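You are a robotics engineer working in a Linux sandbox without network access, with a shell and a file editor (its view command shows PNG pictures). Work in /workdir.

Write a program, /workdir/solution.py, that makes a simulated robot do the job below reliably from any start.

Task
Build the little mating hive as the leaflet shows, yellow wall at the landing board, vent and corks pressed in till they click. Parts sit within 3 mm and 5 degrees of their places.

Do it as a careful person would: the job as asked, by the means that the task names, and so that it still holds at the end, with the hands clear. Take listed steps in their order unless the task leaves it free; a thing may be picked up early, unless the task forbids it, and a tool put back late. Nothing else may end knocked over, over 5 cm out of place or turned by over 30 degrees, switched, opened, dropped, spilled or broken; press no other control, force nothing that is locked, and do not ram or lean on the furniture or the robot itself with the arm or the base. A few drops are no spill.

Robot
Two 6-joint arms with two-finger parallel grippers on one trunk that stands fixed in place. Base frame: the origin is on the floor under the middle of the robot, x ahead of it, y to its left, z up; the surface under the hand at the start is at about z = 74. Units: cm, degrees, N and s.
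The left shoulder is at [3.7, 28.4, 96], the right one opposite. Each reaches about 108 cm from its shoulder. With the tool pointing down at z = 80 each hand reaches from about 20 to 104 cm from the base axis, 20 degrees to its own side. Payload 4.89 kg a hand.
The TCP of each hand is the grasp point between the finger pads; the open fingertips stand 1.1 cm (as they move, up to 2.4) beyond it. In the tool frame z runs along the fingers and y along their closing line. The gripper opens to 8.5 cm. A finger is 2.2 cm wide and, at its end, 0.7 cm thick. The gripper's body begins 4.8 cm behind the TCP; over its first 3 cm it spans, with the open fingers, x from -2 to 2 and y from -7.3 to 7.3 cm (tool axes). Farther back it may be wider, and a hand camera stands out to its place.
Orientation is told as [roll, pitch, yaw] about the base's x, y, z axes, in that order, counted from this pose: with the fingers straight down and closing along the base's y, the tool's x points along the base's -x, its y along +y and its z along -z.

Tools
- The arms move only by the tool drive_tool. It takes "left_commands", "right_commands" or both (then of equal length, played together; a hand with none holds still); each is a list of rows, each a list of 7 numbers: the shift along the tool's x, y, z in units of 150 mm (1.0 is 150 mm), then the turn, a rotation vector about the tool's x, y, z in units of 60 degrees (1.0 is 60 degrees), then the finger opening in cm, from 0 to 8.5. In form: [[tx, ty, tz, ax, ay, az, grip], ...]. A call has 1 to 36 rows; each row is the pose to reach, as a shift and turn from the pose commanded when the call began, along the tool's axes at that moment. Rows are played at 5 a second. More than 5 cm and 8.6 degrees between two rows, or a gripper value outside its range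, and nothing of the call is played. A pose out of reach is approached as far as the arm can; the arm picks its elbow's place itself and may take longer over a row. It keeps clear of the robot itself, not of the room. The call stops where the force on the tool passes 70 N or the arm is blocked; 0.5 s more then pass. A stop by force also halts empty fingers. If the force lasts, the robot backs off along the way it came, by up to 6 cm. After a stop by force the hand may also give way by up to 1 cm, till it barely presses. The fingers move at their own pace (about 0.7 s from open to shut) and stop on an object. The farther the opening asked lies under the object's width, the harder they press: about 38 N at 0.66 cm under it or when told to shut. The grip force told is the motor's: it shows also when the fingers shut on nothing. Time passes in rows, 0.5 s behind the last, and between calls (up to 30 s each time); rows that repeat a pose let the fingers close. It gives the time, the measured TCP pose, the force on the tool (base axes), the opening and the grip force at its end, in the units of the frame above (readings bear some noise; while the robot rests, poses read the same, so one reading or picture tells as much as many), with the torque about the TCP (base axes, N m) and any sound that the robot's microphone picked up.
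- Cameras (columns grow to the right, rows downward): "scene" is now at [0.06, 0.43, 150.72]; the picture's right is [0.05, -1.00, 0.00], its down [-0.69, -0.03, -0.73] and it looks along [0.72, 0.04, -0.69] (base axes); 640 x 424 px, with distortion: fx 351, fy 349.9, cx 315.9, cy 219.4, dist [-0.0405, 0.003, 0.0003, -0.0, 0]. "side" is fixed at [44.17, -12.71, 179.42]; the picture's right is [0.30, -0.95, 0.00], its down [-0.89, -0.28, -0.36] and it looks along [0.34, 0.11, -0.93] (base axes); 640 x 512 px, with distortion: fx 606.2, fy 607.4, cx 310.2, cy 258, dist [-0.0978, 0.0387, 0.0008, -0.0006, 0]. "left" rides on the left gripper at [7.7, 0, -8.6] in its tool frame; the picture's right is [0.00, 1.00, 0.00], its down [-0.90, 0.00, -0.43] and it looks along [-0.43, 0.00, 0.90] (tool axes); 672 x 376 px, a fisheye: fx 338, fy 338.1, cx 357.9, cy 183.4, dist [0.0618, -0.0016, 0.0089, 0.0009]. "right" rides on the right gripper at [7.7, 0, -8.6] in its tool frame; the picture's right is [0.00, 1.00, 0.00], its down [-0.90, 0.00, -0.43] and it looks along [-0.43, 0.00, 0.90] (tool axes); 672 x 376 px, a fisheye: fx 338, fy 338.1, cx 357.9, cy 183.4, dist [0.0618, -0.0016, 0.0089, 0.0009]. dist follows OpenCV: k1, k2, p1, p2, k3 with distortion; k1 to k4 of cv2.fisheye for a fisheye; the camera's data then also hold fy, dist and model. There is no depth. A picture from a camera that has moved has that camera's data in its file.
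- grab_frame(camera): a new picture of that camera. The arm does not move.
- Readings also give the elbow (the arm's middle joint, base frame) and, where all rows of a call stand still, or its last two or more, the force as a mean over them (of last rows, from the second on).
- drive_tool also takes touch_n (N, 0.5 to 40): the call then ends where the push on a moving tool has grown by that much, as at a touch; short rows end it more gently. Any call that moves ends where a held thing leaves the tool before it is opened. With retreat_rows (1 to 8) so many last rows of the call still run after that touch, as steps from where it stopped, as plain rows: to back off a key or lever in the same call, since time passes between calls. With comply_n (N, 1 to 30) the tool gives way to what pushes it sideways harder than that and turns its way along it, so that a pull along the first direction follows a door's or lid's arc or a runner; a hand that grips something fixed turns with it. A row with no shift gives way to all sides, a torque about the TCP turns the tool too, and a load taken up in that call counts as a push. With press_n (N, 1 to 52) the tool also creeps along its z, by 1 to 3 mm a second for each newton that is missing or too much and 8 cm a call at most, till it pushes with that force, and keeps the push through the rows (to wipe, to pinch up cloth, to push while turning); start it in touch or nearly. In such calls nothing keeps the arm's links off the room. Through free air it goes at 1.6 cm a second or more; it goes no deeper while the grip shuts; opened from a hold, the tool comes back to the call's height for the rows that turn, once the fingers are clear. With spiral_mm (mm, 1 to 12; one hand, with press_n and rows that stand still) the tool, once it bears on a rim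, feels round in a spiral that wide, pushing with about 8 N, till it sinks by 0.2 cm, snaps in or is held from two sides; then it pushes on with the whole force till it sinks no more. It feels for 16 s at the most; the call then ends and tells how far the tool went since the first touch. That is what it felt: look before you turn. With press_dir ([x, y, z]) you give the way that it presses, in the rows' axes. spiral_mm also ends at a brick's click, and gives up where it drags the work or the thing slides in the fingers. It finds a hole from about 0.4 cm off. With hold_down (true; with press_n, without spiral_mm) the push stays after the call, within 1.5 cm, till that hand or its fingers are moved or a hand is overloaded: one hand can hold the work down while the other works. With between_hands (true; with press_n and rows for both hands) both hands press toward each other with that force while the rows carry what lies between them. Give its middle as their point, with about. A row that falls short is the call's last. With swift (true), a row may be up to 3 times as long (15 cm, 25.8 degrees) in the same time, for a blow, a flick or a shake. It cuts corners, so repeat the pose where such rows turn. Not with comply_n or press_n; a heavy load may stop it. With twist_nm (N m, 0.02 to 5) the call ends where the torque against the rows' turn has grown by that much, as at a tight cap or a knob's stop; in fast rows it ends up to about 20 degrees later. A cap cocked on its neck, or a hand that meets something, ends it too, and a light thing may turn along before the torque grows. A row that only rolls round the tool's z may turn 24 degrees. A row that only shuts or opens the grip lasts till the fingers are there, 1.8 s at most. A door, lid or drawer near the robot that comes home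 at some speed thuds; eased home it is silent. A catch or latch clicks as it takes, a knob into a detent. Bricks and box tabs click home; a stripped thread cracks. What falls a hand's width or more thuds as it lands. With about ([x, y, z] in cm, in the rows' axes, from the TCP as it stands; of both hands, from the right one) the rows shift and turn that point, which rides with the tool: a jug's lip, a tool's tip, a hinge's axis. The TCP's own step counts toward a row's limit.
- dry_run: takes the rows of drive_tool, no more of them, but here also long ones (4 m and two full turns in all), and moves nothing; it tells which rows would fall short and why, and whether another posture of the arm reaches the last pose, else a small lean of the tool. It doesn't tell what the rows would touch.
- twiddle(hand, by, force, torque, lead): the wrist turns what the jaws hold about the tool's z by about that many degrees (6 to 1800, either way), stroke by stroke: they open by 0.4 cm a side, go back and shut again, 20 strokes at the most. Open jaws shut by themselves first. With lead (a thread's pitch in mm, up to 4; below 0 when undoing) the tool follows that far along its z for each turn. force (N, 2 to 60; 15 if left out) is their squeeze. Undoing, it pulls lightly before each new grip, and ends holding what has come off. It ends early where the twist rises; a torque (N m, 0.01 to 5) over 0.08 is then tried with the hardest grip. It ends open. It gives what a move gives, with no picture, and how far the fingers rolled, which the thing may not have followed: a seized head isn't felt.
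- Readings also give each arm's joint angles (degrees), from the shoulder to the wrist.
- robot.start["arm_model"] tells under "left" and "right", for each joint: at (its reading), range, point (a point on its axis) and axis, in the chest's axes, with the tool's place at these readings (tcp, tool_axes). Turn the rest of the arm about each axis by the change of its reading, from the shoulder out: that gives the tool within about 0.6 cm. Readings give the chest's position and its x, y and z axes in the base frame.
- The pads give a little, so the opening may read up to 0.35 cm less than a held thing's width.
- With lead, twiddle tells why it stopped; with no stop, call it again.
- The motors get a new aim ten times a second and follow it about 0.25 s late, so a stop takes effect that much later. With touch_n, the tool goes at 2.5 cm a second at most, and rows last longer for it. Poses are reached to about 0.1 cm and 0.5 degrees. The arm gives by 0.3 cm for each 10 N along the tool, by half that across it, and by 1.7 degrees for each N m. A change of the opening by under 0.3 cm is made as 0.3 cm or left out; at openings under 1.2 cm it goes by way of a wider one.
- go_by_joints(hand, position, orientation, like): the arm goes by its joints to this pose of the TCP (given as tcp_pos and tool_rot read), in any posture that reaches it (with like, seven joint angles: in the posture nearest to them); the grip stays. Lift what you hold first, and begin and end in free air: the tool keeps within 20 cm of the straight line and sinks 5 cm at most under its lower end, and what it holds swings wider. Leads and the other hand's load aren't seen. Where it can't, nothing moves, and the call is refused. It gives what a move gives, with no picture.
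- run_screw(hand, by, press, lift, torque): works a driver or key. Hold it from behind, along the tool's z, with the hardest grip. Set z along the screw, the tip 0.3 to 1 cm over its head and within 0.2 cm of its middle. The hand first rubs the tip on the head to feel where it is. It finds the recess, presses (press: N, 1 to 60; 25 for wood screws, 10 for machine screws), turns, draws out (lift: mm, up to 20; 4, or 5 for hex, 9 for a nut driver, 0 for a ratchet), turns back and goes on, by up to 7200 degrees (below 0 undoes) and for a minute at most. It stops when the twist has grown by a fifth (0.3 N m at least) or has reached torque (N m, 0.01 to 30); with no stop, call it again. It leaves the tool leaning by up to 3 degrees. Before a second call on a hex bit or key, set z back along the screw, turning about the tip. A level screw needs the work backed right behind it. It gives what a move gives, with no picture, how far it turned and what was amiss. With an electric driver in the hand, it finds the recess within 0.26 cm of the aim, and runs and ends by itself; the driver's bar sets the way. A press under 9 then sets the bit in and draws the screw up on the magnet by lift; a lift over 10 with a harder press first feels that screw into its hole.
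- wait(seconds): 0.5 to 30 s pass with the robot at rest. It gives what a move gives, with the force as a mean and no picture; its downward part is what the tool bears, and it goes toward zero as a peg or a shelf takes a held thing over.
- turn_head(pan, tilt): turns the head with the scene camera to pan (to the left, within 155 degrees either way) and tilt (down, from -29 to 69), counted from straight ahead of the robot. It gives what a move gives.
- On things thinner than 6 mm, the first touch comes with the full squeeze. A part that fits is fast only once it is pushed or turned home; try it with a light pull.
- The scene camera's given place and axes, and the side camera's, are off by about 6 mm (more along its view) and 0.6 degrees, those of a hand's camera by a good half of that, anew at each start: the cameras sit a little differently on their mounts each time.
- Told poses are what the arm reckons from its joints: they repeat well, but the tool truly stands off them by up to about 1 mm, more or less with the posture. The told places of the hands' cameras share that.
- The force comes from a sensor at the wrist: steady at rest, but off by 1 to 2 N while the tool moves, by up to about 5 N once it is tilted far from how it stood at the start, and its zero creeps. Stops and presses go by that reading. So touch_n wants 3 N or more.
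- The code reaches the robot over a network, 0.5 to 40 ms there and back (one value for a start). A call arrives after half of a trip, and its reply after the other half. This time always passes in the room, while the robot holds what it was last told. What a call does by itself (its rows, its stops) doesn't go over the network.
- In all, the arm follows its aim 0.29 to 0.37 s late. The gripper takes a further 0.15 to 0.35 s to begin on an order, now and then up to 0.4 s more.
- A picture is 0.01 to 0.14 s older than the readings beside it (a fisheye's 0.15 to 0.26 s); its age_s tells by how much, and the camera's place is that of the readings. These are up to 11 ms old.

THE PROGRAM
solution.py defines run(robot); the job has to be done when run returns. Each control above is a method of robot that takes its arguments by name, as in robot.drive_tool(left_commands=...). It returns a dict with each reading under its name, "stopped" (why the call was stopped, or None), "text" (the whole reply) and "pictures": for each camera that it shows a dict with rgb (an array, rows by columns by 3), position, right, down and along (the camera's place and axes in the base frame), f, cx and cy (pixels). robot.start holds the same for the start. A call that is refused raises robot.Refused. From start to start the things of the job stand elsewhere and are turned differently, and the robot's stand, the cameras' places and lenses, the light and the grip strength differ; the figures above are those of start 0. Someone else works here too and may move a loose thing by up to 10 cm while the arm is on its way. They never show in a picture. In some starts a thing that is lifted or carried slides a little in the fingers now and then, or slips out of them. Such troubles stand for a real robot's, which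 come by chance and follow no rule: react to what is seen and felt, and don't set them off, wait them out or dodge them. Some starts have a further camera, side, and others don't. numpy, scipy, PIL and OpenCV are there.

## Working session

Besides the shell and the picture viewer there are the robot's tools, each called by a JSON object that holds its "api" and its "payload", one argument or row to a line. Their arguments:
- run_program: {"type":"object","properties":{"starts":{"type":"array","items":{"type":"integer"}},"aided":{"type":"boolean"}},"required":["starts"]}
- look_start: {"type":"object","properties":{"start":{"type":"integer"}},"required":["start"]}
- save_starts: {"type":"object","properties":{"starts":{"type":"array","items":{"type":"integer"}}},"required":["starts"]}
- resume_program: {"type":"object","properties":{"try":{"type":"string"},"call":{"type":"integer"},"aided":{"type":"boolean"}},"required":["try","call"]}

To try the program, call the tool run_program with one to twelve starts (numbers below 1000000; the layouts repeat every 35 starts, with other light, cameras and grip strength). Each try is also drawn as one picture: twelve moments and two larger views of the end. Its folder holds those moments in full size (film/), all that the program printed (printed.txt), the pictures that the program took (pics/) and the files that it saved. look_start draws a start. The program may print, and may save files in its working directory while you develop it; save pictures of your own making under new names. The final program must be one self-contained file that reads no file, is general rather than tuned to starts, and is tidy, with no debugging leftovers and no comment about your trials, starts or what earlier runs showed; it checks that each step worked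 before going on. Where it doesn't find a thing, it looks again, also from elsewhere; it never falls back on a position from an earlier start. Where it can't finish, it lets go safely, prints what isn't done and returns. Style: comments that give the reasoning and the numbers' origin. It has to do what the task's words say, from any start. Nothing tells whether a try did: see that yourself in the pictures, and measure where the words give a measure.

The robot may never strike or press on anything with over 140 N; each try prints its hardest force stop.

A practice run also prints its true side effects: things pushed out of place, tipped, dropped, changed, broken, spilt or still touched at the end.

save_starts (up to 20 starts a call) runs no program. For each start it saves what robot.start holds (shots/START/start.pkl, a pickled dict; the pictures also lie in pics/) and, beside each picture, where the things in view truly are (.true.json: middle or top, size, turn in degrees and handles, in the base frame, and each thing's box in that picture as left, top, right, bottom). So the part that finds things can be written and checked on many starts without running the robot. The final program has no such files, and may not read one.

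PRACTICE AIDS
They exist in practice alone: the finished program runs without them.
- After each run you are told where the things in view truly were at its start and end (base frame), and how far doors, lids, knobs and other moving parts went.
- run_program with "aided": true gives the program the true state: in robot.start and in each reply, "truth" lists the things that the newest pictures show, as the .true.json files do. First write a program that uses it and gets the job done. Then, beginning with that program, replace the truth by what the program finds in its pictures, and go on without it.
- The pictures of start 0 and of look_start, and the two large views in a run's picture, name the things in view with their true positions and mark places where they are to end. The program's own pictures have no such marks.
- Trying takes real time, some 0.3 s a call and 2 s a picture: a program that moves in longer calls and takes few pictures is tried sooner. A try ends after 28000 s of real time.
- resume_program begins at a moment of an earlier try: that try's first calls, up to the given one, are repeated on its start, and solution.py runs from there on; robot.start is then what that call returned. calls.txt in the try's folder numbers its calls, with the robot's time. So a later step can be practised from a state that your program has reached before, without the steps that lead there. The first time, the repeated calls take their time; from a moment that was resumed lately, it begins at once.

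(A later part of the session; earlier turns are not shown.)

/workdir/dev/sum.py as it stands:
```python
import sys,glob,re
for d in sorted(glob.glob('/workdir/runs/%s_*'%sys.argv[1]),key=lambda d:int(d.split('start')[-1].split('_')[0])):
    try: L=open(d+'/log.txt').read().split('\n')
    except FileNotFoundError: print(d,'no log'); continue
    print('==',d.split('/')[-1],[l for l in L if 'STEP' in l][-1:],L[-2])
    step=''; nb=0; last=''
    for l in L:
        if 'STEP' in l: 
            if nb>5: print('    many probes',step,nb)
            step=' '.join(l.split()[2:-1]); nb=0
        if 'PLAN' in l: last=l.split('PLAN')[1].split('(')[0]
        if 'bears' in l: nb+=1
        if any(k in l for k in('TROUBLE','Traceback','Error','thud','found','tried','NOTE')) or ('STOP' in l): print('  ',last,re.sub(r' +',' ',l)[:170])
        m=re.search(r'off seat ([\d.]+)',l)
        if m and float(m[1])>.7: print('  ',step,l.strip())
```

{"api": "run_program", "payload": {
  "starts": [12,13,14,15,16,17,18,19,20,21,22,23],
  "aided": true
}}

```text
start 12: the program ran to its end; ended at 956 s after 472 calls; force stops 0; side effects: none; picture: runs/015_start12/film.png
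truly, at the start (base frame, cm): hive floor middle [85.1, 10.3, 80.9], turned 95.0 degrees; yellow front wall middle [84.2, -10.3, 79.3], turned 180.0 degrees; white long wall middle [84.2, -6.1, 79.3], turned -180.0 degrees; end wall middle [77.8, -14.9, 79.3], turned -90.0 degrees; end wall middle [90.6, -14.9, 79.3], turned -90.0 degrees; comb frame middle [87.0, -21.8, 80.0], turned -90.0 degrees; comb frame middle [87.0, -25.4, 80.0], turned -90.0 degrees; comb frame middle [87.0, -29.0, 80.0], turned -90.0 degrees; comb frame middle [87.0, -32.6, 80.0], turned -90.0 degrees; queen excluder middle [75.8, -27.2, 79.4], turned 0.0 degrees; feeder tub middle [65.4, -16.5, 78.7], turned -129.0 degrees; entrance gate middle [65.2, -4.0, 77.2], turned -90.0 degrees; crown board middle [83.2, 31.7, 75.1], turned 0.0 degrees; hive roof middle [71.2, 48.1, 76.9], turned 5.0 degrees; vent insert middle [64.5, 5.0, 75.0], turned -139.0 degrees; cork stopper middle [72.5, 0.7, 75.0], turned 86.0 degrees
truly, at the end (base frame, cm): hive floor middle [64.6, -29.5, 80.9], turned -90.0 degrees; yellow front wall middle [60.0, -29.5, 80.4], turned -90.0 degrees; white long wall middle [71.8, -29.6, 80.4], turned -90.0 degrees; end wall middle [66.0, -40.1, 80.4], turned -90.0 degrees; end wall middle [66.1, -19.0, 80.4], turned -90.0 degrees; comb frame middle [66.3, -21.4, 81.0], turned -90.0 degrees; comb frame middle [66.1, -24.6, 81.0], turned -90.0 degrees; comb frame middle [66.1, -27.8, 81.0], turned -90.0 degrees; comb frame middle [66.1, -31.0, 81.0], turned -90.0 degrees; queen excluder middle [66.1, -33.4, 80.4], turned 90.0 degrees; feeder tub middle [66.1, -37.1, 80.3], turned -90.0 degrees; entrance gate middle [59.6, -26.1, 78.4], turned -90.0 degrees; crown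 board middle [66.2, -29.6, 86.3], turned 90.0 degrees; hive roof middle [66.2, -29.7, 87.7], turned -90.0 degrees; vent insert middle [66.1, -26.1, 75.9], turned -109.0 degrees; cork stopper middle [66.2, -34.6, 86.3], turned 86.0 degrees

start 13: the program ran to its end; ended at 927 s after 435 calls; force stops 0; side effects: none; picture: runs/015_start13/film.png
truly, at the start (base frame, cm): hive floor middle [83.8, 23.8, 80.9], turned -94.0 degrees; yellow front wall middle [84.2, 4.7, 79.3], turned 180.0 degrees; white long wall middle [84.2, 8.9, 79.3], turned -180.0 degrees; end wall middle [77.8, 0.1, 79.3], turned -90.0 degrees; end wall middle [90.6, 0.1, 79.3], turned -90.0 degrees; comb frame middle [87.0, -6.8, 80.0], turned -90.0 degrees; comb frame middle [87.0, -10.4, 80.0], turned -90.0 degrees; comb frame middle [87.0, -14.0, 80.0], turned -90.0 degrees; comb frame middle [87.0, -17.6, 80.0], turned -90.0 degrees; queen excluder middle [75.8, -12.2, 79.4], turned 0.0 degrees; feeder tub middle [66.1, -0.8, 78.7], turned 38.0 degrees; entrance gate middle [65.2, 11.0, 77.2], turned -90.0 degrees; crown board middle [87.1, 49.1, 75.1], turned 1.0 degrees; hive roof middle [73.8, 65.3, 76.9], turned -1.0 degrees; vent insert middle [64.2, 49.4, 75.0], turned 76.0 degrees; cork stopper middle [63.9, 29.6, 75.0], turned -118.0 degrees
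truly, at the end (base frame, cm): hive floor middle [64.6, -14.6, 80.9], turned -90.0 degrees; yellow front wall middle [72.2, 2.0, 77.3], turned 170.0 degrees; white long wall middle [71.7, -14.6, 80.4], turned -90.0 degrees; end wall middle [66.0, -25.1, 80.4], turned -90.0 degrees; end wall middle [66.0, -4.1, 80.4], turned -91.0 degrees; comb frame middle [87.0, -6.8, 80.0], turned -90.0 degrees; comb frame middle [87.0, -10.4, 80.0], turned -90.0 degrees; comb frame middle [87.0, -14.0, 80.0], turned -90.0 degrees; comb frame middle [87.0, -17.6, 80.0], turned -90.0 degrees; queen excluder middle [75.8, -12.2, 79.4], turned 0.0 degrees; feeder tub middle [84.8, -29.9, 78.7], turned 90.0 degrees; entrance gate middle [65.4, 10.9, 77.2], turned -90.0 degrees; crown board middle [87.1, 49.1, 75.1], turned 1.0 degrees; hive roof middle [73.8, 65.3, 76.9], turned -1.0 degrees; vent insert middle [66.1, -11.2, 75.9], turned 75.0 degrees; cork stopper middle [63.9, 29.6, 75.0], turned -118.0 degrees
the part slipped out of the left hand
the white wall does not go in
the part slipped out of the left hand
cannot find the yellow wall
cannot find the yellow wall
cannot find the yellow wall
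cannot find the yellow wall
Not built in: yellow wall, gate, feeder, excluder, frame, frame, frame, frame, crown board, cork, cork, roof

start 14: the program ran to its end; ended at 1165 s after 545 calls; force stops 0; side effects: none; picture: runs/015_start14/film.png
truly, at the start (base frame, cm): hive floor middle [83.6, 5.5, 80.9], turned -24.0 degrees; yellow front wall middle [84.2, -15.3, 79.3], turned -180.0 degrees; white long wall middle [84.2, -11.1, 79.3], turned -180.0 degrees; end wall middle [77.8, -19.9, 79.3], turned -90.0 degrees; end wall middle [90.6, -19.9, 79.3], turned -90.0 degrees; comb frame middle [87.0, -26.8, 80.0], turned -90.0 degrees; comb frame middle [87.0, -30.4, 80.0], turned -90.0 degrees; comb frame middle [87.0, -34.0, 80.0], turned -90.0 degrees; comb frame middle [87.0, -37.6, 80.0], turned -90.0 degrees; queen excluder middle [75.8, -32.2, 79.4], turned 0.0 degrees; feeder tub middle [64.5, -30.9, 78.7], turned -147.0 degrees; entrance gate middle [65.2, -9.0, 77.2], turned -90.0 degrees; crown board middle [83.6, 26.2, 75.1], turned 2.0 degrees; hive roof middle [79.7, 42.9, 76.9], turned 2.0 degrees; vent insert middle [63.8, 5.1, 75.0], turned 24.0 degrees; cork stopper middle [65.7, 30.4, 75.0], turned 145.0 degrees
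truly, at the end (base frame, cm): hive floor middle [71.1, 7.8, 80.9], turned -179.0 degrees; yellow front wall middle [71.1, 12.4, 80.4], turned -179.0 degrees; white long wall middle [71.3, 0.6, 80.4], turned -179.0 degrees; end wall middle [60.6, 6.3, 80.4], turned 1.0 degrees; end wall middle [81.6, 6.5, 80.4], turned 1.0 degrees; comb frame middle [79.4, 6.4, 81.0], turned 1.0 degrees; comb frame middle [76.2, 6.5, 81.0], turned 1.0 degrees; comb frame middle [73.0, 6.5, 81.0], turned 1.0 degrees; comb frame middle [69.8, 6.5, 81.0], turned 1.0 degrees; queen excluder middle [67.4, 6.4, 80.4], turned 1.0 degrees; feeder tub middle [63.8, 6.3, 80.3], turned -179.0 degrees; entrance gate middle [74.5, 12.8, 78.4], turned -179.0 degrees; crown board middle [71.2, 6.4, 86.3], turned 1.0 degrees; hive roof middle [71.2, 6.4, 87.7], turned 1.0 degrees; vent insert middle [74.5, 6.4, 75.9], turned 26.0 degrees; cork stopper middle [76.2, 6.4, 86.3], turned 144.0 degrees
the vent is not where it should be

start 15: the program ran to its end; ended at 1031 s after 486 calls; force stops 0; side effects: none; picture: runs/015_start15/film.png
truly, at the start (base frame, cm): hive floor middle [82.2, 15.9, 80.9], turned -90.0 degrees; yellow front wall middle [84.2, -5.3, 79.3], turned -180.0 degrees; white long wall middle [84.2, -1.1, 79.3], turned -180.0 degrees; end wall middle [77.8, -9.9, 79.3], turned -90.0 degrees; end wall middle [90.6, -9.9, 79.3], turned -90.0 degrees; comb frame middle [87.0, -16.8, 80.0], turned -90.0 degrees; comb frame middle [87.0, -20.4, 80.0], turned -90.0 degrees; comb frame middle [87.0, -24.0, 80.0], turned -90.0 degrees; comb frame middle [87.0, -27.6, 80.0], turned -90.0 degrees; queen excluder middle [75.8, -22.2, 79.4], turned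 0.0 degrees; feeder tub middle [65.7, -19.0, 78.7], turned -116.0 degrees; entrance gate middle [65.2, 1.0, 77.2], turned -90.0 degrees; crown board middle [81.6, 36.9, 75.1], turned 178.0 degrees; hive roof middle [80.9, 53.0, 76.9], turned 1.0 degrees; vent insert middle [67.4, 16.3, 75.0], turned 88.0 degrees; cork stopper middle [96.0, 26.0, 75.0], turned 28.0 degrees
truly, at the end (base frame, cm): hive floor middle [64.7, -28.1, 80.9], turned -91.0 degrees; yellow front wall middle [60.1, -28.0, 80.4], turned -91.0 degrees; white long wall middle [71.9, -28.1, 80.4], turned -91.0 degrees; end wall middle [66.1, -38.6, 80.4], turned -91.0 degrees; end wall middle [66.4, -17.6, 80.4], turned -91.0 degrees; comb frame middle [66.3, -29.4, 81.0], turned -90.0 degrees; comb frame middle [66.3, -19.8, 81.0], turned -90.0 degrees; comb frame middle [66.4, -23.0, 81.0], turned -90.0 degrees; comb frame middle [66.3, -26.2, 81.0], turned -91.0 degrees; queen excluder middle [66.2, -31.8, 80.4], turned 89.0 degrees; feeder tub middle [66.1, -35.5, 80.3], turned -91.0 degrees; entrance gate middle [59.8, -24.6, 78.4], turned -91.0 degrees; crown board middle [66.3, -28.1, 86.3], turned 89.0 degrees; hive roof middle [66.3, -28.2, 87.7], turned -91.0 degrees; vent insert middle [66.2, -24.7, 75.9], turned 87.0 degrees; cork stopper middle [66.3, -23.1, 86.3], turned -3.0 degrees
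the feeder is not where it should be

start 16: the program ran to its end; ended at 1372 s after 646 calls; force stops 0; side effects: none; picture: runs/015_start16/film.png
truly, at the start (base frame, cm): hive floor middle [89.2, 10.4, 80.9], turned -102.0 degrees; yellow front wall middle [89.2, -10.3, 79.3], turned 180.0 degrees; white long wall middle [89.2, -6.1, 79.3], turned -180.0 degrees; end wall middle [82.8, -14.9, 79.3], turned -90.0 degrees; end wall middle [95.6, -14.9, 79.3], turned -90.0 degrees; comb frame middle [92.0, -21.8, 80.0], turned -90.0 degrees; comb frame middle [92.0, -25.4, 80.0], turned -90.0 degrees; comb frame middle [92.0, -29.0, 80.0], turned -90.0 degrees; comb frame middle [92.0, -32.6, 80.0], turned -90.0 degrees; queen excluder middle [80.8, -27.2, 79.4], turned 0.0 degrees; feeder tub middle [69.6, -15.8, 78.7], turned -126.0 degrees; entrance gate middle [70.2, -4.0, 77.2], turned -90.0 degrees; crown board middle [90.2, 32.3, 75.1], turned -1.0 degrees; hive roof middle [88.2, 49.1, 76.9], turned 5.0 degrees; vent insert middle [69.8, 8.7, 75.0], turned 102.0 degrees; cork stopper middle [74.8, 29.0, 75.0], turned -100.0 degrees
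truly, at the end (base frame, cm): hive floor middle [75.0, 12.8, 80.9], turned 0.0 degrees; yellow front wall middle [74.9, 8.2, 80.4], turned 0.0 degrees; white long wall middle [75.1, 20.0, 80.4], turned -1.0 degrees; end wall middle [85.5, 14.3, 80.4], turned 180.0 degrees; end wall middle [64.5, 14.4, 80.4], turned 0.0 degrees; comb frame middle [66.8, 14.3, 81.0], turned -1.0 degrees; comb frame middle [70.0, 14.5, 81.0], turned -1.0 degrees; comb frame middle [73.2, 14.4, 81.0], turned -1.0 degrees; comb frame middle [76.4, 14.3, 81.0], turned -1.0 degrees; queen excluder middle [78.8, 14.2, 80.4], turned -1.0 degrees; feeder tub middle [82.6, 14.4, 80.3], turned 179.0 degrees; entrance gate middle [71.4, 7.9, 78.4], turned 0.0 degrees; crown board middle [75.0, 14.3, 86.3], turned 0.0 degrees; hive roof middle [75.1, 14.3, 87.7], turned 0.0 degrees; vent insert middle [71.6, 14.3, 75.9], turned -78.0 degrees; cork stopper middle [80.0, 14.3, 86.3], turned -100.0 degrees
the end wall does not go in

start 17: the program ran to its end; ended at 1034 s after 482 calls; force stops 0; side effects: none; picture: runs/015_start17/film.png
truly, at the start (base frame, cm): hive floor middle [84.3, 15.6, 80.9], turned -85.0 degrees; yellow front wall middle [84.2, -5.3, 79.3], turned 180.0 degrees; white long wall middle [84.2, -1.1, 79.3], turned -180.0 degrees; end wall middle [77.8, -9.9, 79.3], turned -90.0 degrees; end wall middle [90.6, -9.9, 79.3], turned -90.0 degrees; comb frame middle [87.0, -16.8, 80.0], turned -90.0 degrees; comb frame middle [87.0, -20.4, 80.0], turned -90.0 degrees; comb frame middle [87.0, -24.0, 80.0], turned -90.0 degrees; comb frame middle [87.0, -27.6, 80.0], turned -90.0 degrees; queen excluder middle [75.8, -22.2, 79.4], turned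 0.0 degrees; feeder tub middle [69.0, -19.6, 78.7], turned 165.0 degrees; entrance gate middle [65.2, 1.0, 77.2], turned -90.0 degrees; crown board middle [78.4, 36.3, 75.1], turned 3.0 degrees; hive roof middle [77.6, 54.9, 76.9], turned -7.0 degrees; vent insert middle [69.5, 23.9, 75.0], turned -147.0 degrees; cork stopper middle [67.7, 17.1, 75.0], turned -108.0 degrees
truly, at the end (base frame, cm): hive floor middle [64.6, -27.9, 80.9], turned -90.0 degrees; yellow front wall middle [60.0, -27.9, 80.4], turned -90.0 degrees; white long wall middle [71.8, -27.9, 80.4], turned -90.0 degrees; end wall middle [66.0, -38.4, 80.4], turned -90.0 degrees; end wall middle [66.1, -17.3, 80.4], turned -90.0 degrees; comb frame middle [66.1, -29.4, 81.0], turned -90.0 degrees; comb frame middle [66.1, -19.7, 81.0], turned -90.0 degrees; comb frame middle [66.1, -22.9, 81.0], turned -90.0 degrees; comb frame middle [66.1, -26.1, 81.0], turned -90.0 degrees; queen excluder middle [66.1, -31.7, 80.4], turned 90.0 degrees; feeder tub middle [66.0, -35.3, 80.3], turned 90.0 degrees; entrance gate middle [59.6, -24.5, 78.4], turned -90.0 degrees; crown board middle [66.1, -27.9, 86.3], turned 90.0 degrees; hive roof middle [66.1, -28.0, 87.7], turned -90.0 degrees; vent insert middle [66.1, -24.5, 75.9], turned -145.0 degrees; cork stopper middle [66.1, -22.9, 86.3], turned -107.0 degrees
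the part slipped out of the right hand

start 18: the program ran to its end; ended at 1013 s after 481 calls; force stops 0; side effects: none; picture: runs/015_start18/film.png
truly, at the start (base frame, cm): hive floor middle [82.6, 14.0, 80.9], turned -91.0 degrees; yellow front wall middle [84.2, -5.3, 79.3], turned 180.0 degrees; white long wall middle [84.2, -1.1, 79.3], turned -180.0 degrees; end wall middle [77.8, -9.9, 79.3], turned -90.0 degrees; end wall middle [90.6, -9.9, 79.3], turned -90.0 degrees; comb frame middle [87.0, -16.8, 80.0], turned -90.0 degrees; comb frame middle [87.0, -20.4, 80.0], turned -90.0 degrees; comb frame middle [87.0, -24.0, 80.0], turned -90.0 degrees; comb frame middle [87.0, -27.6, 80.0], turned -90.0 degrees; queen excluder middle [75.8, -22.2, 79.4], turned 0.0 degrees; feeder tub middle [65.2, -13.8, 78.7], turned -168.0 degrees; entrance gate middle [65.2, 1.0, 77.2], turned -90.0 degrees; crown board middle [78.0, 35.6, 75.1], turned -6.0 degrees; hive roof middle [78.5, 53.7, 76.9], turned -5.0 degrees; vent insert middle [66.9, 19.4, 75.0], turned -109.0 degrees; cork stopper middle [63.2, 13.1, 75.0], turned -116.0 degrees
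truly, at the end (base frame, cm): hive floor middle [64.6, -27.9, 80.9], turned -90.0 degrees; yellow front wall middle [60.0, -28.0, 80.4], turned -90.0 degrees; white long wall middle [71.8, -28.0, 80.4], turned -90.0 degrees; end wall middle [66.1, -38.4, 80.4], turned -90.0 degrees; end wall middle [66.0, -17.4, 80.4], turned -90.0 degrees; comb frame middle [66.2, -29.4, 81.0], turned -90.0 degrees; comb frame middle [66.2, -19.8, 81.0], turned -90.0 degrees; comb frame middle [66.3, -23.0, 81.0], turned -90.0 degrees; comb frame middle [66.2, -26.2, 81.0], turned -90.0 degrees; queen excluder middle [66.1, -31.9, 80.4], turned -90.0 degrees; feeder tub middle [66.2, -35.4, 80.3], turned -90.0 degrees; entrance gate middle [59.6, -24.7, 78.4], turned -90.0 degrees; crown board middle [66.1, -27.9, 86.3], turned -90.0 degrees; hive roof middle [66.1, -27.9, 87.7], turned -90.0 degrees; vent insert middle [66.0, -24.5, 75.9], turned -109.0 degrees; cork stopper middle [66.2, -32.9, 86.3], turned -116.0 degrees
the cork is not where it should be

start 19: the program ran to its end; ended at 674 s after 319 calls; force stops 0; side effects: none; picture: runs/015_start19/film.png
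truly, at the start (base frame, cm): hive floor middle [86.8, 26.4, 80.9], turned -86.0 degrees; yellow front wall middle [84.2, 4.7, 79.3], turned 180.0 degrees; white long wall middle [84.2, 8.9, 79.3], turned -180.0 degrees; end wall middle [77.8, 0.1, 79.3], turned -90.0 degrees; end wall middle [90.6, 0.1, 79.3], turned -90.0 degrees; comb frame middle [87.0, -6.8, 80.0], turned -90.0 degrees; comb frame middle [87.0, -10.4, 80.0], turned -90.0 degrees; comb frame middle [87.0, -14.0, 80.0], turned -90.0 degrees; comb frame middle [87.0, -17.6, 80.0], turned -90.0 degrees; queen excluder middle [75.8, -12.2, 79.4], turned 0.0 degrees; feeder tub middle [70.0, 6.5, 78.7], turned -178.0 degrees; entrance gate middle [65.2, 11.0, 77.2], turned -90.0 degrees; crown board middle [88.0, 47.3, 75.1], turned -3.0 degrees; hive roof middle [83.8, 63.8, 76.9], turned -1.0 degrees; vent insert middle [62.6, 30.3, 75.0], turned -109.0 degrees; cork stopper middle [63.0, 38.1, 75.0], turned -85.0 degrees
truly, at the end (base frame, cm): hive floor middle [63.8, -14.2, 80.9], turned -87.0 degrees; yellow front wall middle [84.2, 4.7, 79.3], turned 180.0 degrees; white long wall middle [84.2, 8.9, 79.3], turned -180.0 degrees; end wall middle [65.8, -24.6, 80.4], turned -87.0 degrees; end wall middle [88.0, -27.0, 78.8], turned -90.0 degrees; comb frame middle [87.0, -6.8, 80.0], turned -90.0 degrees; comb frame middle [87.0, -10.4, 80.0], turned -90.0 degrees; comb frame middle [87.0, -14.0, 80.0], turned -90.0 degrees; comb frame middle [87.0, -17.6, 80.0], turned -90.0 degrees; queen excluder middle [75.8, -12.2, 79.4], turned 0.0 degrees; feeder tub middle [70.0, 6.5, 78.7], turned -178.0 degrees; entrance gate middle [65.2, 11.0, 77.2], turned -90.0 degrees; crown board middle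 [88.0, 47.3, 75.1], turned -3.0 degrees; hive roof middle [83.8, 63.8, 76.9], turned -1.0 degrees; vent insert middle [65.1, -10.7, 75.9], turned -110.0 degrees; cork stopper middle [63.0, 38.1, 75.0], turned -85.0 degrees
the part slipped out of the right hand
the end wall does not go in
cannot set the end wall down
cannot set the end wall down
cannot set the end wall down
cannot set the end wall down
Not built in: end wall, white wall, yellow wall, gate, feeder, excluder, frame, frame, frame, frame, crown board, cork, cork, roof

start 20: the program ran to its end; ended at 1532 s after 773 calls; force stops 0; side effects: none; picture: runs/015_start20/film.png
truly, at the start (base frame, cm): hive floor middle [78.9, 11.3, 80.9], turned -84.0 degrees; yellow front wall middle [84.2, -10.3, 79.3], turned -180.0 degrees; white long wall middle [84.2, -6.1, 79.3], turned -180.0 degrees; end wall middle [77.8, -14.9, 79.3], turned -90.0 degrees; end wall middle [90.6, -14.9, 79.3], turned -90.0 degrees; comb frame middle [87.0, -21.8, 80.0], turned -90.0 degrees; comb frame middle [87.0, -25.4, 80.0], turned -90.0 degrees; comb frame middle [87.0, -29.0, 80.0], turned -90.0 degrees; comb frame middle [87.0, -32.6, 80.0], turned -90.0 degrees; queen excluder middle [75.8, -27.2, 79.4], turned 0.0 degrees; feeder tub middle [66.0, -23.5, 78.7], turned -20.0 degrees; entrance gate middle [65.2, -4.0, 77.2], turned -90.0 degrees; crown board middle [84.2, 31.9, 75.1], turned 0.0 degrees; hive roof middle [82.5, 47.4, 76.9], turned 0.0 degrees; vent insert middle [61.6, 26.8, 75.0], turned -179.0 degrees; cork stopper middle [62.8, 8.7, 75.0], turned -126.0 degrees
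truly, at the end (base frame, cm): hive floor middle [71.9, 13.7, 80.9], turned 173.0 degrees; yellow front wall middle [72.5, 18.3, 80.4], turned 173.0 degrees; white long wall middle [71.1, 6.5, 80.4], turned 173.0 degrees; end wall middle [61.3, 13.4, 80.4], turned -7.0 degrees; end wall middle [82.2, 11.0, 80.4], turned -7.0 degrees; comb frame middle [79.9, 11.3, 81.0], turned -7.0 degrees; comb frame middle [76.8, 11.6, 81.0], turned -7.0 degrees; comb frame middle [73.6, 11.9, 81.0], turned -7.0 degrees; comb frame middle [70.4, 12.4, 81.0], turned -7.0 degrees; queen excluder middle [68.0, 12.6, 80.4], turned -7.0 degrees; feeder tub middle [64.4, 13.1, 80.3], turned -7.0 degrees; entrance gate middle [75.9, 18.2, 78.4], turned -7.0 degrees; crown board middle [71.9, 12.2, 86.3], turned -7.0 degrees; hive roof middle [71.9, 12.2, 87.7], turned -7.0 degrees; vent insert middle [75.1, 11.8, 75.9], turned 174.0 degrees; cork stopper middle [76.8, 11.6, 86.3], turned -133.0 degrees
the end wall does not go in
the end wall does not go in

start 21: the program ran to its end; ended at 1084 s after 534 calls; force stops 0; side effects: nuc end is still touched; picture: runs/015_start21/film.png
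truly, at the start (base frame, cm): hive floor middle [86.1, 10.9, 80.9], turned 102.0 degrees; yellow front wall middle [84.2, -10.3, 79.3], turned 180.0 degrees; white long wall middle [84.2, -6.1, 79.3], turned -180.0 degrees; end wall middle [77.8, -14.9, 79.3], turned -90.0 degrees; end wall middle [90.6, -14.9, 79.3], turned -90.0 degrees; comb frame middle [87.0, -21.8, 80.0], turned -90.0 degrees; comb frame middle [87.0, -25.4, 80.0], turned -90.0 degrees; comb frame middle [87.0, -29.0, 80.0], turned -90.0 degrees; comb frame middle [87.0, -32.6, 80.0], turned -90.0 degrees; queen excluder middle [75.8, -27.2, 79.4], turned 0.0 degrees; feeder tub middle [65.4, -23.4, 78.7], turned -136.0 degrees; entrance gate middle [65.2, -4.0, 77.2], turned -90.0 degrees; crown board middle [84.2, 31.9, 75.1], turned 0.0 degrees; hive roof middle [82.7, 47.5, 76.9], turned 0.0 degrees; vent insert middle [69.6, -6.9, 75.0], turned 103.0 degrees; cork stopper middle [63.4, 36.4, 75.0], turned 91.0 degrees
truly, at the end (base frame, cm): hive floor middle [71.1, 13.3, 80.9], turned 179.0 degrees; yellow front wall middle [84.2, -10.3, 79.3], turned 180.0 degrees; white long wall middle [84.2, -6.1, 79.3], turned -180.0 degrees; end wall middle [60.6, 12.0, 80.4], turned -1.0 degrees; end wall middle [89.4, -45.8, 83.3], turned 0.0 degrees; comb frame middle [87.7, -18.4, 78.2], turned -80.0 degrees; comb frame middle [86.6, -26.3, 78.5], turned -36.0 degrees; comb frame middle [86.0, -34.9, 76.4], turned -21.0 degrees; comb frame middle [89.1, -38.6, 75.1], turned 58.0 degrees; queen excluder middle [75.8, -27.2, 79.4], turned 0.0 degrees; feeder tub middle [65.4, -23.4, 78.7], turned -136.0 degrees; entrance gate middle [65.2, -4.0, 77.2], turned -90.0 degrees; crown board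 middle [84.2, 31.9, 75.1], turned 0.0 degrees; hive roof middle [82.7, 47.5, 76.9], turned 0.0 degrees; vent insert middle [74.5, 11.7, 75.9], turned 132.0 degrees; cork stopper middle [63.4, 36.4, 75.0], turned 91.0 degrees
the end wall does not go in
the end wall does not go in
the end wall does not go in
cannot set the end wall down
cannot set the end wall down
Not built in: end wall, white wall, yellow wall, gate, feeder, excluder, frame, frame, frame, frame, crown board, cork, cork, roof
cannot set the end wall down
cannot set the end wall down
cannot set the end wall down

start 22: the program ran to its end; ended at 1296 s after 622 calls; force stops 0; side effects: none; picture: runs/015_start22/film.png
truly, at the start (base frame, cm): hive floor middle [88.8, 9.6, 80.9], turned -146.0 degrees; yellow front wall middle [89.2, -10.3, 79.3], turned 180.0 degrees; white long wall middle [90.3, -6.1, 79.3], turned 179.0 degrees; end wall middle [82.8, -14.9, 79.3], turned -90.0 degrees; end wall middle [95.6, -14.9, 79.3], turned -90.0 degrees; comb frame middle [92.0, -21.8, 80.0], turned -90.0 degrees; comb frame middle [92.0, -25.4, 80.0], turned -90.0 degrees; comb frame middle [92.0, -29.0, 80.0], turned -90.0 degrees; comb frame middle [92.0, -32.6, 80.0], turned -90.0 degrees; queen excluder middle [80.8, -27.2, 79.4], turned 0.0 degrees; feeder tub middle [69.5, -24.3, 78.7], turned 73.0 degrees; entrance gate middle [70.2, -4.0, 77.2], turned -90.0 degrees; crown board middle [90.8, 33.1, 75.1], turned 9.0 degrees; hive roof middle [80.3, 51.4, 76.9], turned 178.0 degrees; vent insert middle [70.5, 11.1, 75.0], turned -104.0 degrees; cork stopper middle [75.9, -9.0, 75.0], turned 163.0 degrees
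truly, at the end (base frame, cm): hive floor middle [70.0, 17.0, 80.9], turned -87.0 degrees; yellow front wall middle [65.4, 16.6, 80.4], turned -87.0 degrees; white long wall middle [77.2, 17.3, 80.4], turned -87.0 degrees; end wall middle [72.0, 6.5, 80.4], turned -87.0 degrees; end wall middle [71.0, 27.5, 80.4], turned -87.0 degrees; comb frame middle [71.1, 25.2, 81.0], turned -87.0 degrees; comb frame middle [71.2, 22.0, 81.0], turned -87.0 degrees; comb frame middle [71.3, 18.8, 81.0], turned -87.0 degrees; comb frame middle [71.5, 15.6, 81.0], turned -87.0 degrees; queen excluder middle [71.6, 13.2, 80.4], turned -87.0 degrees; feeder tub middle [71.8, 9.7, 80.3], turned 93.0 degrees; entrance gate middle [64.8, 20.1, 78.4], turned -87.0 degrees; crown board middle [71.6, 17.1, 86.3], turned 93.0 degrees; hive roof middle [71.6, 17.0, 87.7], turned 93.0 degrees; vent insert middle [71.3, 20.4, 75.9], turned -132.0 degrees; cork stopper middle [71.3, 22.0, 86.3], turned 166.0 degrees
the end wall does not go in

start 23: the program ran to its end; ended at 1035 s after 491 calls; force stops 0; side effects: none; picture: runs/015_start23/film.png
truly, at the start (base frame, cm): hive floor middle [81.5, 25.0, 80.9], turned 72.0 degrees; yellow front wall middle [84.2, 4.7, 79.3], turned 180.0 degrees; white long wall middle [84.2, 8.9, 79.3], turned -180.0 degrees; end wall middle [77.8, 0.1, 79.3], turned -90.0 degrees; end wall middle [90.6, 0.1, 79.3], turned -90.0 degrees; comb frame middle [87.0, -6.8, 80.0], turned -90.0 degrees; comb frame middle [87.0, -10.4, 80.0], turned -90.0 degrees; comb frame middle [87.0, -14.0, 80.0], turned -90.0 degrees; comb frame middle [87.0, -17.6, 80.0], turned -90.0 degrees; queen excluder middle [75.8, -12.2, 79.4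], turned 0.0 degrees; feeder tub middle [62.6, -1.0, 78.7], turned 1.0 degrees; entrance gate middle [65.2, 11.0, 77.2], turned -90.0 degrees; crown board middle [86.4, 47.3, 75.1], turned -1.0 degrees; hive roof middle [73.5, 64.3, 76.9], turned -6.0 degrees; vent insert middle [65.4, 28.8, 75.0], turned -103.0 degrees; cork stopper middle [63.5, 44.7, 75.0], turned 124.0 degrees
truly, at the end (base frame, cm): hive floor middle [64.0, -14.6, 80.9], turned -93.0 degrees; yellow front wall middle [59.4, -14.3, 80.4], turned -93.0 degrees; white long wall middle [71.2, -14.9, 80.4], turned -93.0 degrees; end wall middle [65.0, -25.2, 80.4], turned -93.0 degrees; end wall middle [66.1, -4.2, 80.4], turned -93.0 degrees; comb frame middle [66.0, -6.4, 81.0], turned -93.0 degrees; comb frame middle [65.8, -9.6, 81.0], turned -93.0 degrees; comb frame middle [65.7, -12.8, 81.0], turned -93.0 degrees; comb frame middle [65.5, -16.0, 81.0], turned -93.0 degrees; queen excluder middle [65.3, -18.4, 80.4], turned 87.0 degrees; feeder tub middle [65.3, -22.0, 80.3], turned 87.0 degrees; entrance gate middle [59.2, -10.9, 78.4], turned -93.0 degrees; crown board middle [65.5, -14.7, 86.3], turned -93.0 degrees; hive roof middle [65.6, -14.8, 87.7], turned -93.0 degrees; vent insert middle [65.7, -11.3, 75.9], turned -107.0 degrees; cork stopper middle [65.3, -19.7, 86.3], turned 121.0 degrees
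the part slipped out of the left hand
```

```bash
cd /workdir && ls && wc -l src/*.py && ./py dev/sum.py 015 2>&1 | head -150
```

```text
dev
pics
py
runs
shots
solution.py
src
start0
tmp
   16 src/00_head.py
  127 src/10_geometry.py
  135 src/20_parts.py
  188 src/30_arm.py
  152 src/40_vision.py
  174 src/50_finding.py
  128 src/60_bench.py
  277 src/70_planning.py
  501 src/80_job.py
 1698 total
== 015_start12 ['444 STEP 15 roof t=1407'] 472 END t=1546
== 015_start13 ['319 STEP 4 yellow wall t=1049'] 435 END t=1439
   2 end wall 122    off seat 0.90 end wall TRUE [-0.02 -0.18  0.  ] yaw 0.0 tilt 0
    many probes 2 end wall 6
    white wall  130 STOP stopped in row 4 (left hand): the held thing left the tool; the commanded pose is now the measured one
    white wall  130 TROUBLE the part slipped out of the left hand
    white wall  138 tried white wall [ 71.79 -14.77 75.6 ] 0.24 73.01
    white wall  138 tried white wall [84.17 8.89 74.5 ] 0.7 578.33
    white wall  138 found white wall [ 0. 0. 1. 74.] None
    white wall  249 TROUBLE the white wall does not go in
    many probes 3 white wall 27
    yellow wall  328 STOP stopped in row 10 (left hand): the held thing left the tool; the commanded pose is now the measured one
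    yellow wall  328 TROUBLE the part slipped out of the left hand
    yellow wall  338 tried yellow wall [ 60.47 -14.44 75.6 ] 0.11 49.67
    yellow wall  338 tried yellow wall [83.87 4.19 74.5 ] 0.05 46.61
    yellow wall  338 found yellow wall [ 0. 0. 1. 74.] None
    yellow wall  356 tried yellow wall [ 60.47 -14.44 75.6 ] 0.11 98.71
    yellow wall  356 tried yellow wall [83.87 4.19 74.5 ] 0.07 164.28
    yellow wall  356 found yellow wall [ 0. 0. 1. 74.] None
    yellow wall  356 TROUBLE cannot find the yellow wall
    yellow wall  364 tried yellow wall [ 60.47 -14.44 75.6 ] 0.11 51.13
    yellow wall  364 tried yellow wall [83.87 4.19 74.5 ] 0.06 50.91
    yellow wall  364 found yellow wall [ 0. 0. 1. 74.] None
    yellow wall  382 tried yellow wall [ 60.47 -14.44 75.6 ] 0.11 99.03
    yellow wall  382 tried yellow wall [83.87 4.19 74.5 ] 0.07 170.17
    yellow wall  382 found yellow wall [ 0. 0. 1. 74.] None
    yellow wall  382 TROUBLE cannot find the yellow wall
    yellow wall  390 tried yellow wall [ 60.47 -14.44 75.6 ] 0.1 47.16
    yellow wall  390 tried yellow wall [83.87 4.19 74.5 ] 0.05 42.47
    yellow wall  390 found yellow wall [ 0. 0. 1. 74.] None
    yellow wall  408 tried yellow wall [ 60.47 -14.44 75.6 ] 0.11 98.64
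    yellow wall  408 tried yellow wall [83.87 4.19 74.5 ] 0.07 166.95
    yellow wall  408 found yellow wall [ 0. 0. 1. 74.] None
    yellow wall  408 TROUBLE cannot find the yellow wall
    yellow wall  416 tried yellow wall [ 60.47 -14.44 75.6 ] 0.11 50.74
    yellow wall  416 tried yellow wall [83.87 4.19 74.5 ] 0.06 48.39
    yellow wall  416 found yellow wall [ 0. 0. 1. 74.] None
    yellow wall  434 tried yellow wall [ 60.47 -14.44 75.6 ] 0.11 97.19
    yellow wall  434 tried yellow wall [83.87 4.19 74.5 ] 0.08 180.07
    yellow wall  434 found yellow wall [ 0. 0. 1. 74.] None
    yellow wall  434 TROUBLE cannot find the yellow wall
== 015_start14 ['519 STEP 15 roof t=1822'] 545 END t=1917
    vent   27 TROUBLE the vent is not where it should be
    vent   35 tried vent [81.12 8.2 75. ] 0.19 48.28
    vent   35 found vent [ 0. 0. 1. 74.] (array([64.6 , -1.78, 73.91]), np.float64(0.6436650586642247), np.float64(286.75278363491213))
    many probes 6 feeder 14
== 015_start15 ['459 STEP 15 roof t=1559'] 486 END t=1694
    feeder   20 TROUBLE the feeder is not where it should be
    feeder   28 found feeder [ 0. 0. 1. 74.] (array([ 64.26, -27.3 , 74.1 ]), np.float64(0.7094489407208994), np.float64(600.9032527906018))
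== 015_start16 ['620 STEP 15 roof t=2082'] 646 END t=2168
    end wall  204 TROUBLE the end wall does not go in
    many probes 2 end wall 69
== 015_start17 ['455 STEP 15 roof t=1588'] 482 END t=1700
    feeder  209 STOP stopped in row 5 (right hand): the held thing left the tool; the commanded pose is now the measured one
    feeder  209 TROUBLE the part slipped out of the right hand
    feeder  217 tried feeder [ 66.06 -35.35 75.6 ] 0.16 78.02
    feeder  217 found feeder [ 0. 0. 1. 74.] (array([ 83.92, -38.85, 74.06]), np.float64(0.710768199648217), np.float64(586.028380609955))
== 015_start18 ['454 STEP 15 roof t=1547'] 481 END t=1645
    cork  429 TROUBLE the cork is not where it should be
    cork  437 tried cork [ 66.13 -23.03 85.3 ] 0.27 12.62
    cork  437 found cork [ 0. 0. 1. 74.] (array([66.24, 24.32, 74.02]), np.float64(0.6950511250221133), np.float64(216.5084254443883))
== 015_start19 [' 88 STEP 2 end wall t=510'] 319 END t=972
    end wall   54 STOP stopped in row 5 (right hand): the held thing left the tool; the commanded pose is now the measured one
    end wall   54 TROUBLE the part slipped out of the right hand
    end wall   62 tried end wall [ 65.98 -25.02 75.6 ] 0.04 4.34
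    end wall   62 tried end wall [77.75 0.05 74.5 ] 0.62 286.42
    end wall   62 found end wall [ 0. 0. 1. 74.] None
    end wall  172 TROUBLE the end wall does not go in
    end wall  198 TROUBLE cannot set the end wall down
    end wall  223 TROUBLE cannot set the end wall down
    end wall  258 TROUBLE cannot set the end wall down
    end wall  283 TROUBLE cannot set the end wall down
== 015_start20 ['738 STEP 15 roof t=2322'] 773 END t=2452
    end wall  200 TROUBLE the end wall does not go in
    end wall  349 TROUBLE the end wall does not go in
    many probes 2 end wall 108
== 015_start21 [' 93 STEP 2 end wall t=531'] 534 END t=1768
    end wall  171 TROUBLE the end wall does not go in
    end wall  283 TROUBLE the end wall does not go in
    end wall  401 TROUBLE the end wall does not go in
    end wall  427 TROUBLE cannot set the end wall down
    end wall  437 TROUBLE cannot set the end wall down
== 015_start22 ['596 STEP 15 roof t=2044'] 622 END t=2108
    end wall  203 TROUBLE the end wall does not go in
    many probes 2 end wall 64
== 015_start23 ['465 STEP 15 roof t=1592'] 491 END t=1711
    crown board  392 SOUND ['heard: thud']
    crown board  392 STOP stopped in row 12 (left hand): the held thing left the tool; the commanded pose is now the measured one
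    crown board  392 TROUBLE the part slipped out of the left hand
    crown board  400 tried crown board [ 66.29 -14.34 85.2 ] 0.41 262.57
    crown board  400 found crown board [ 0. 0. 1. 74.] (array([81.4 , 31.99, 74.06]), np.float64(0.7737227944951307), np.float64(1242.2119465619323))
   15 roof 490    off seat 0.85 roof TRUE [0.12 0.11 0.  ] yaw 0.0 tilt 0
```

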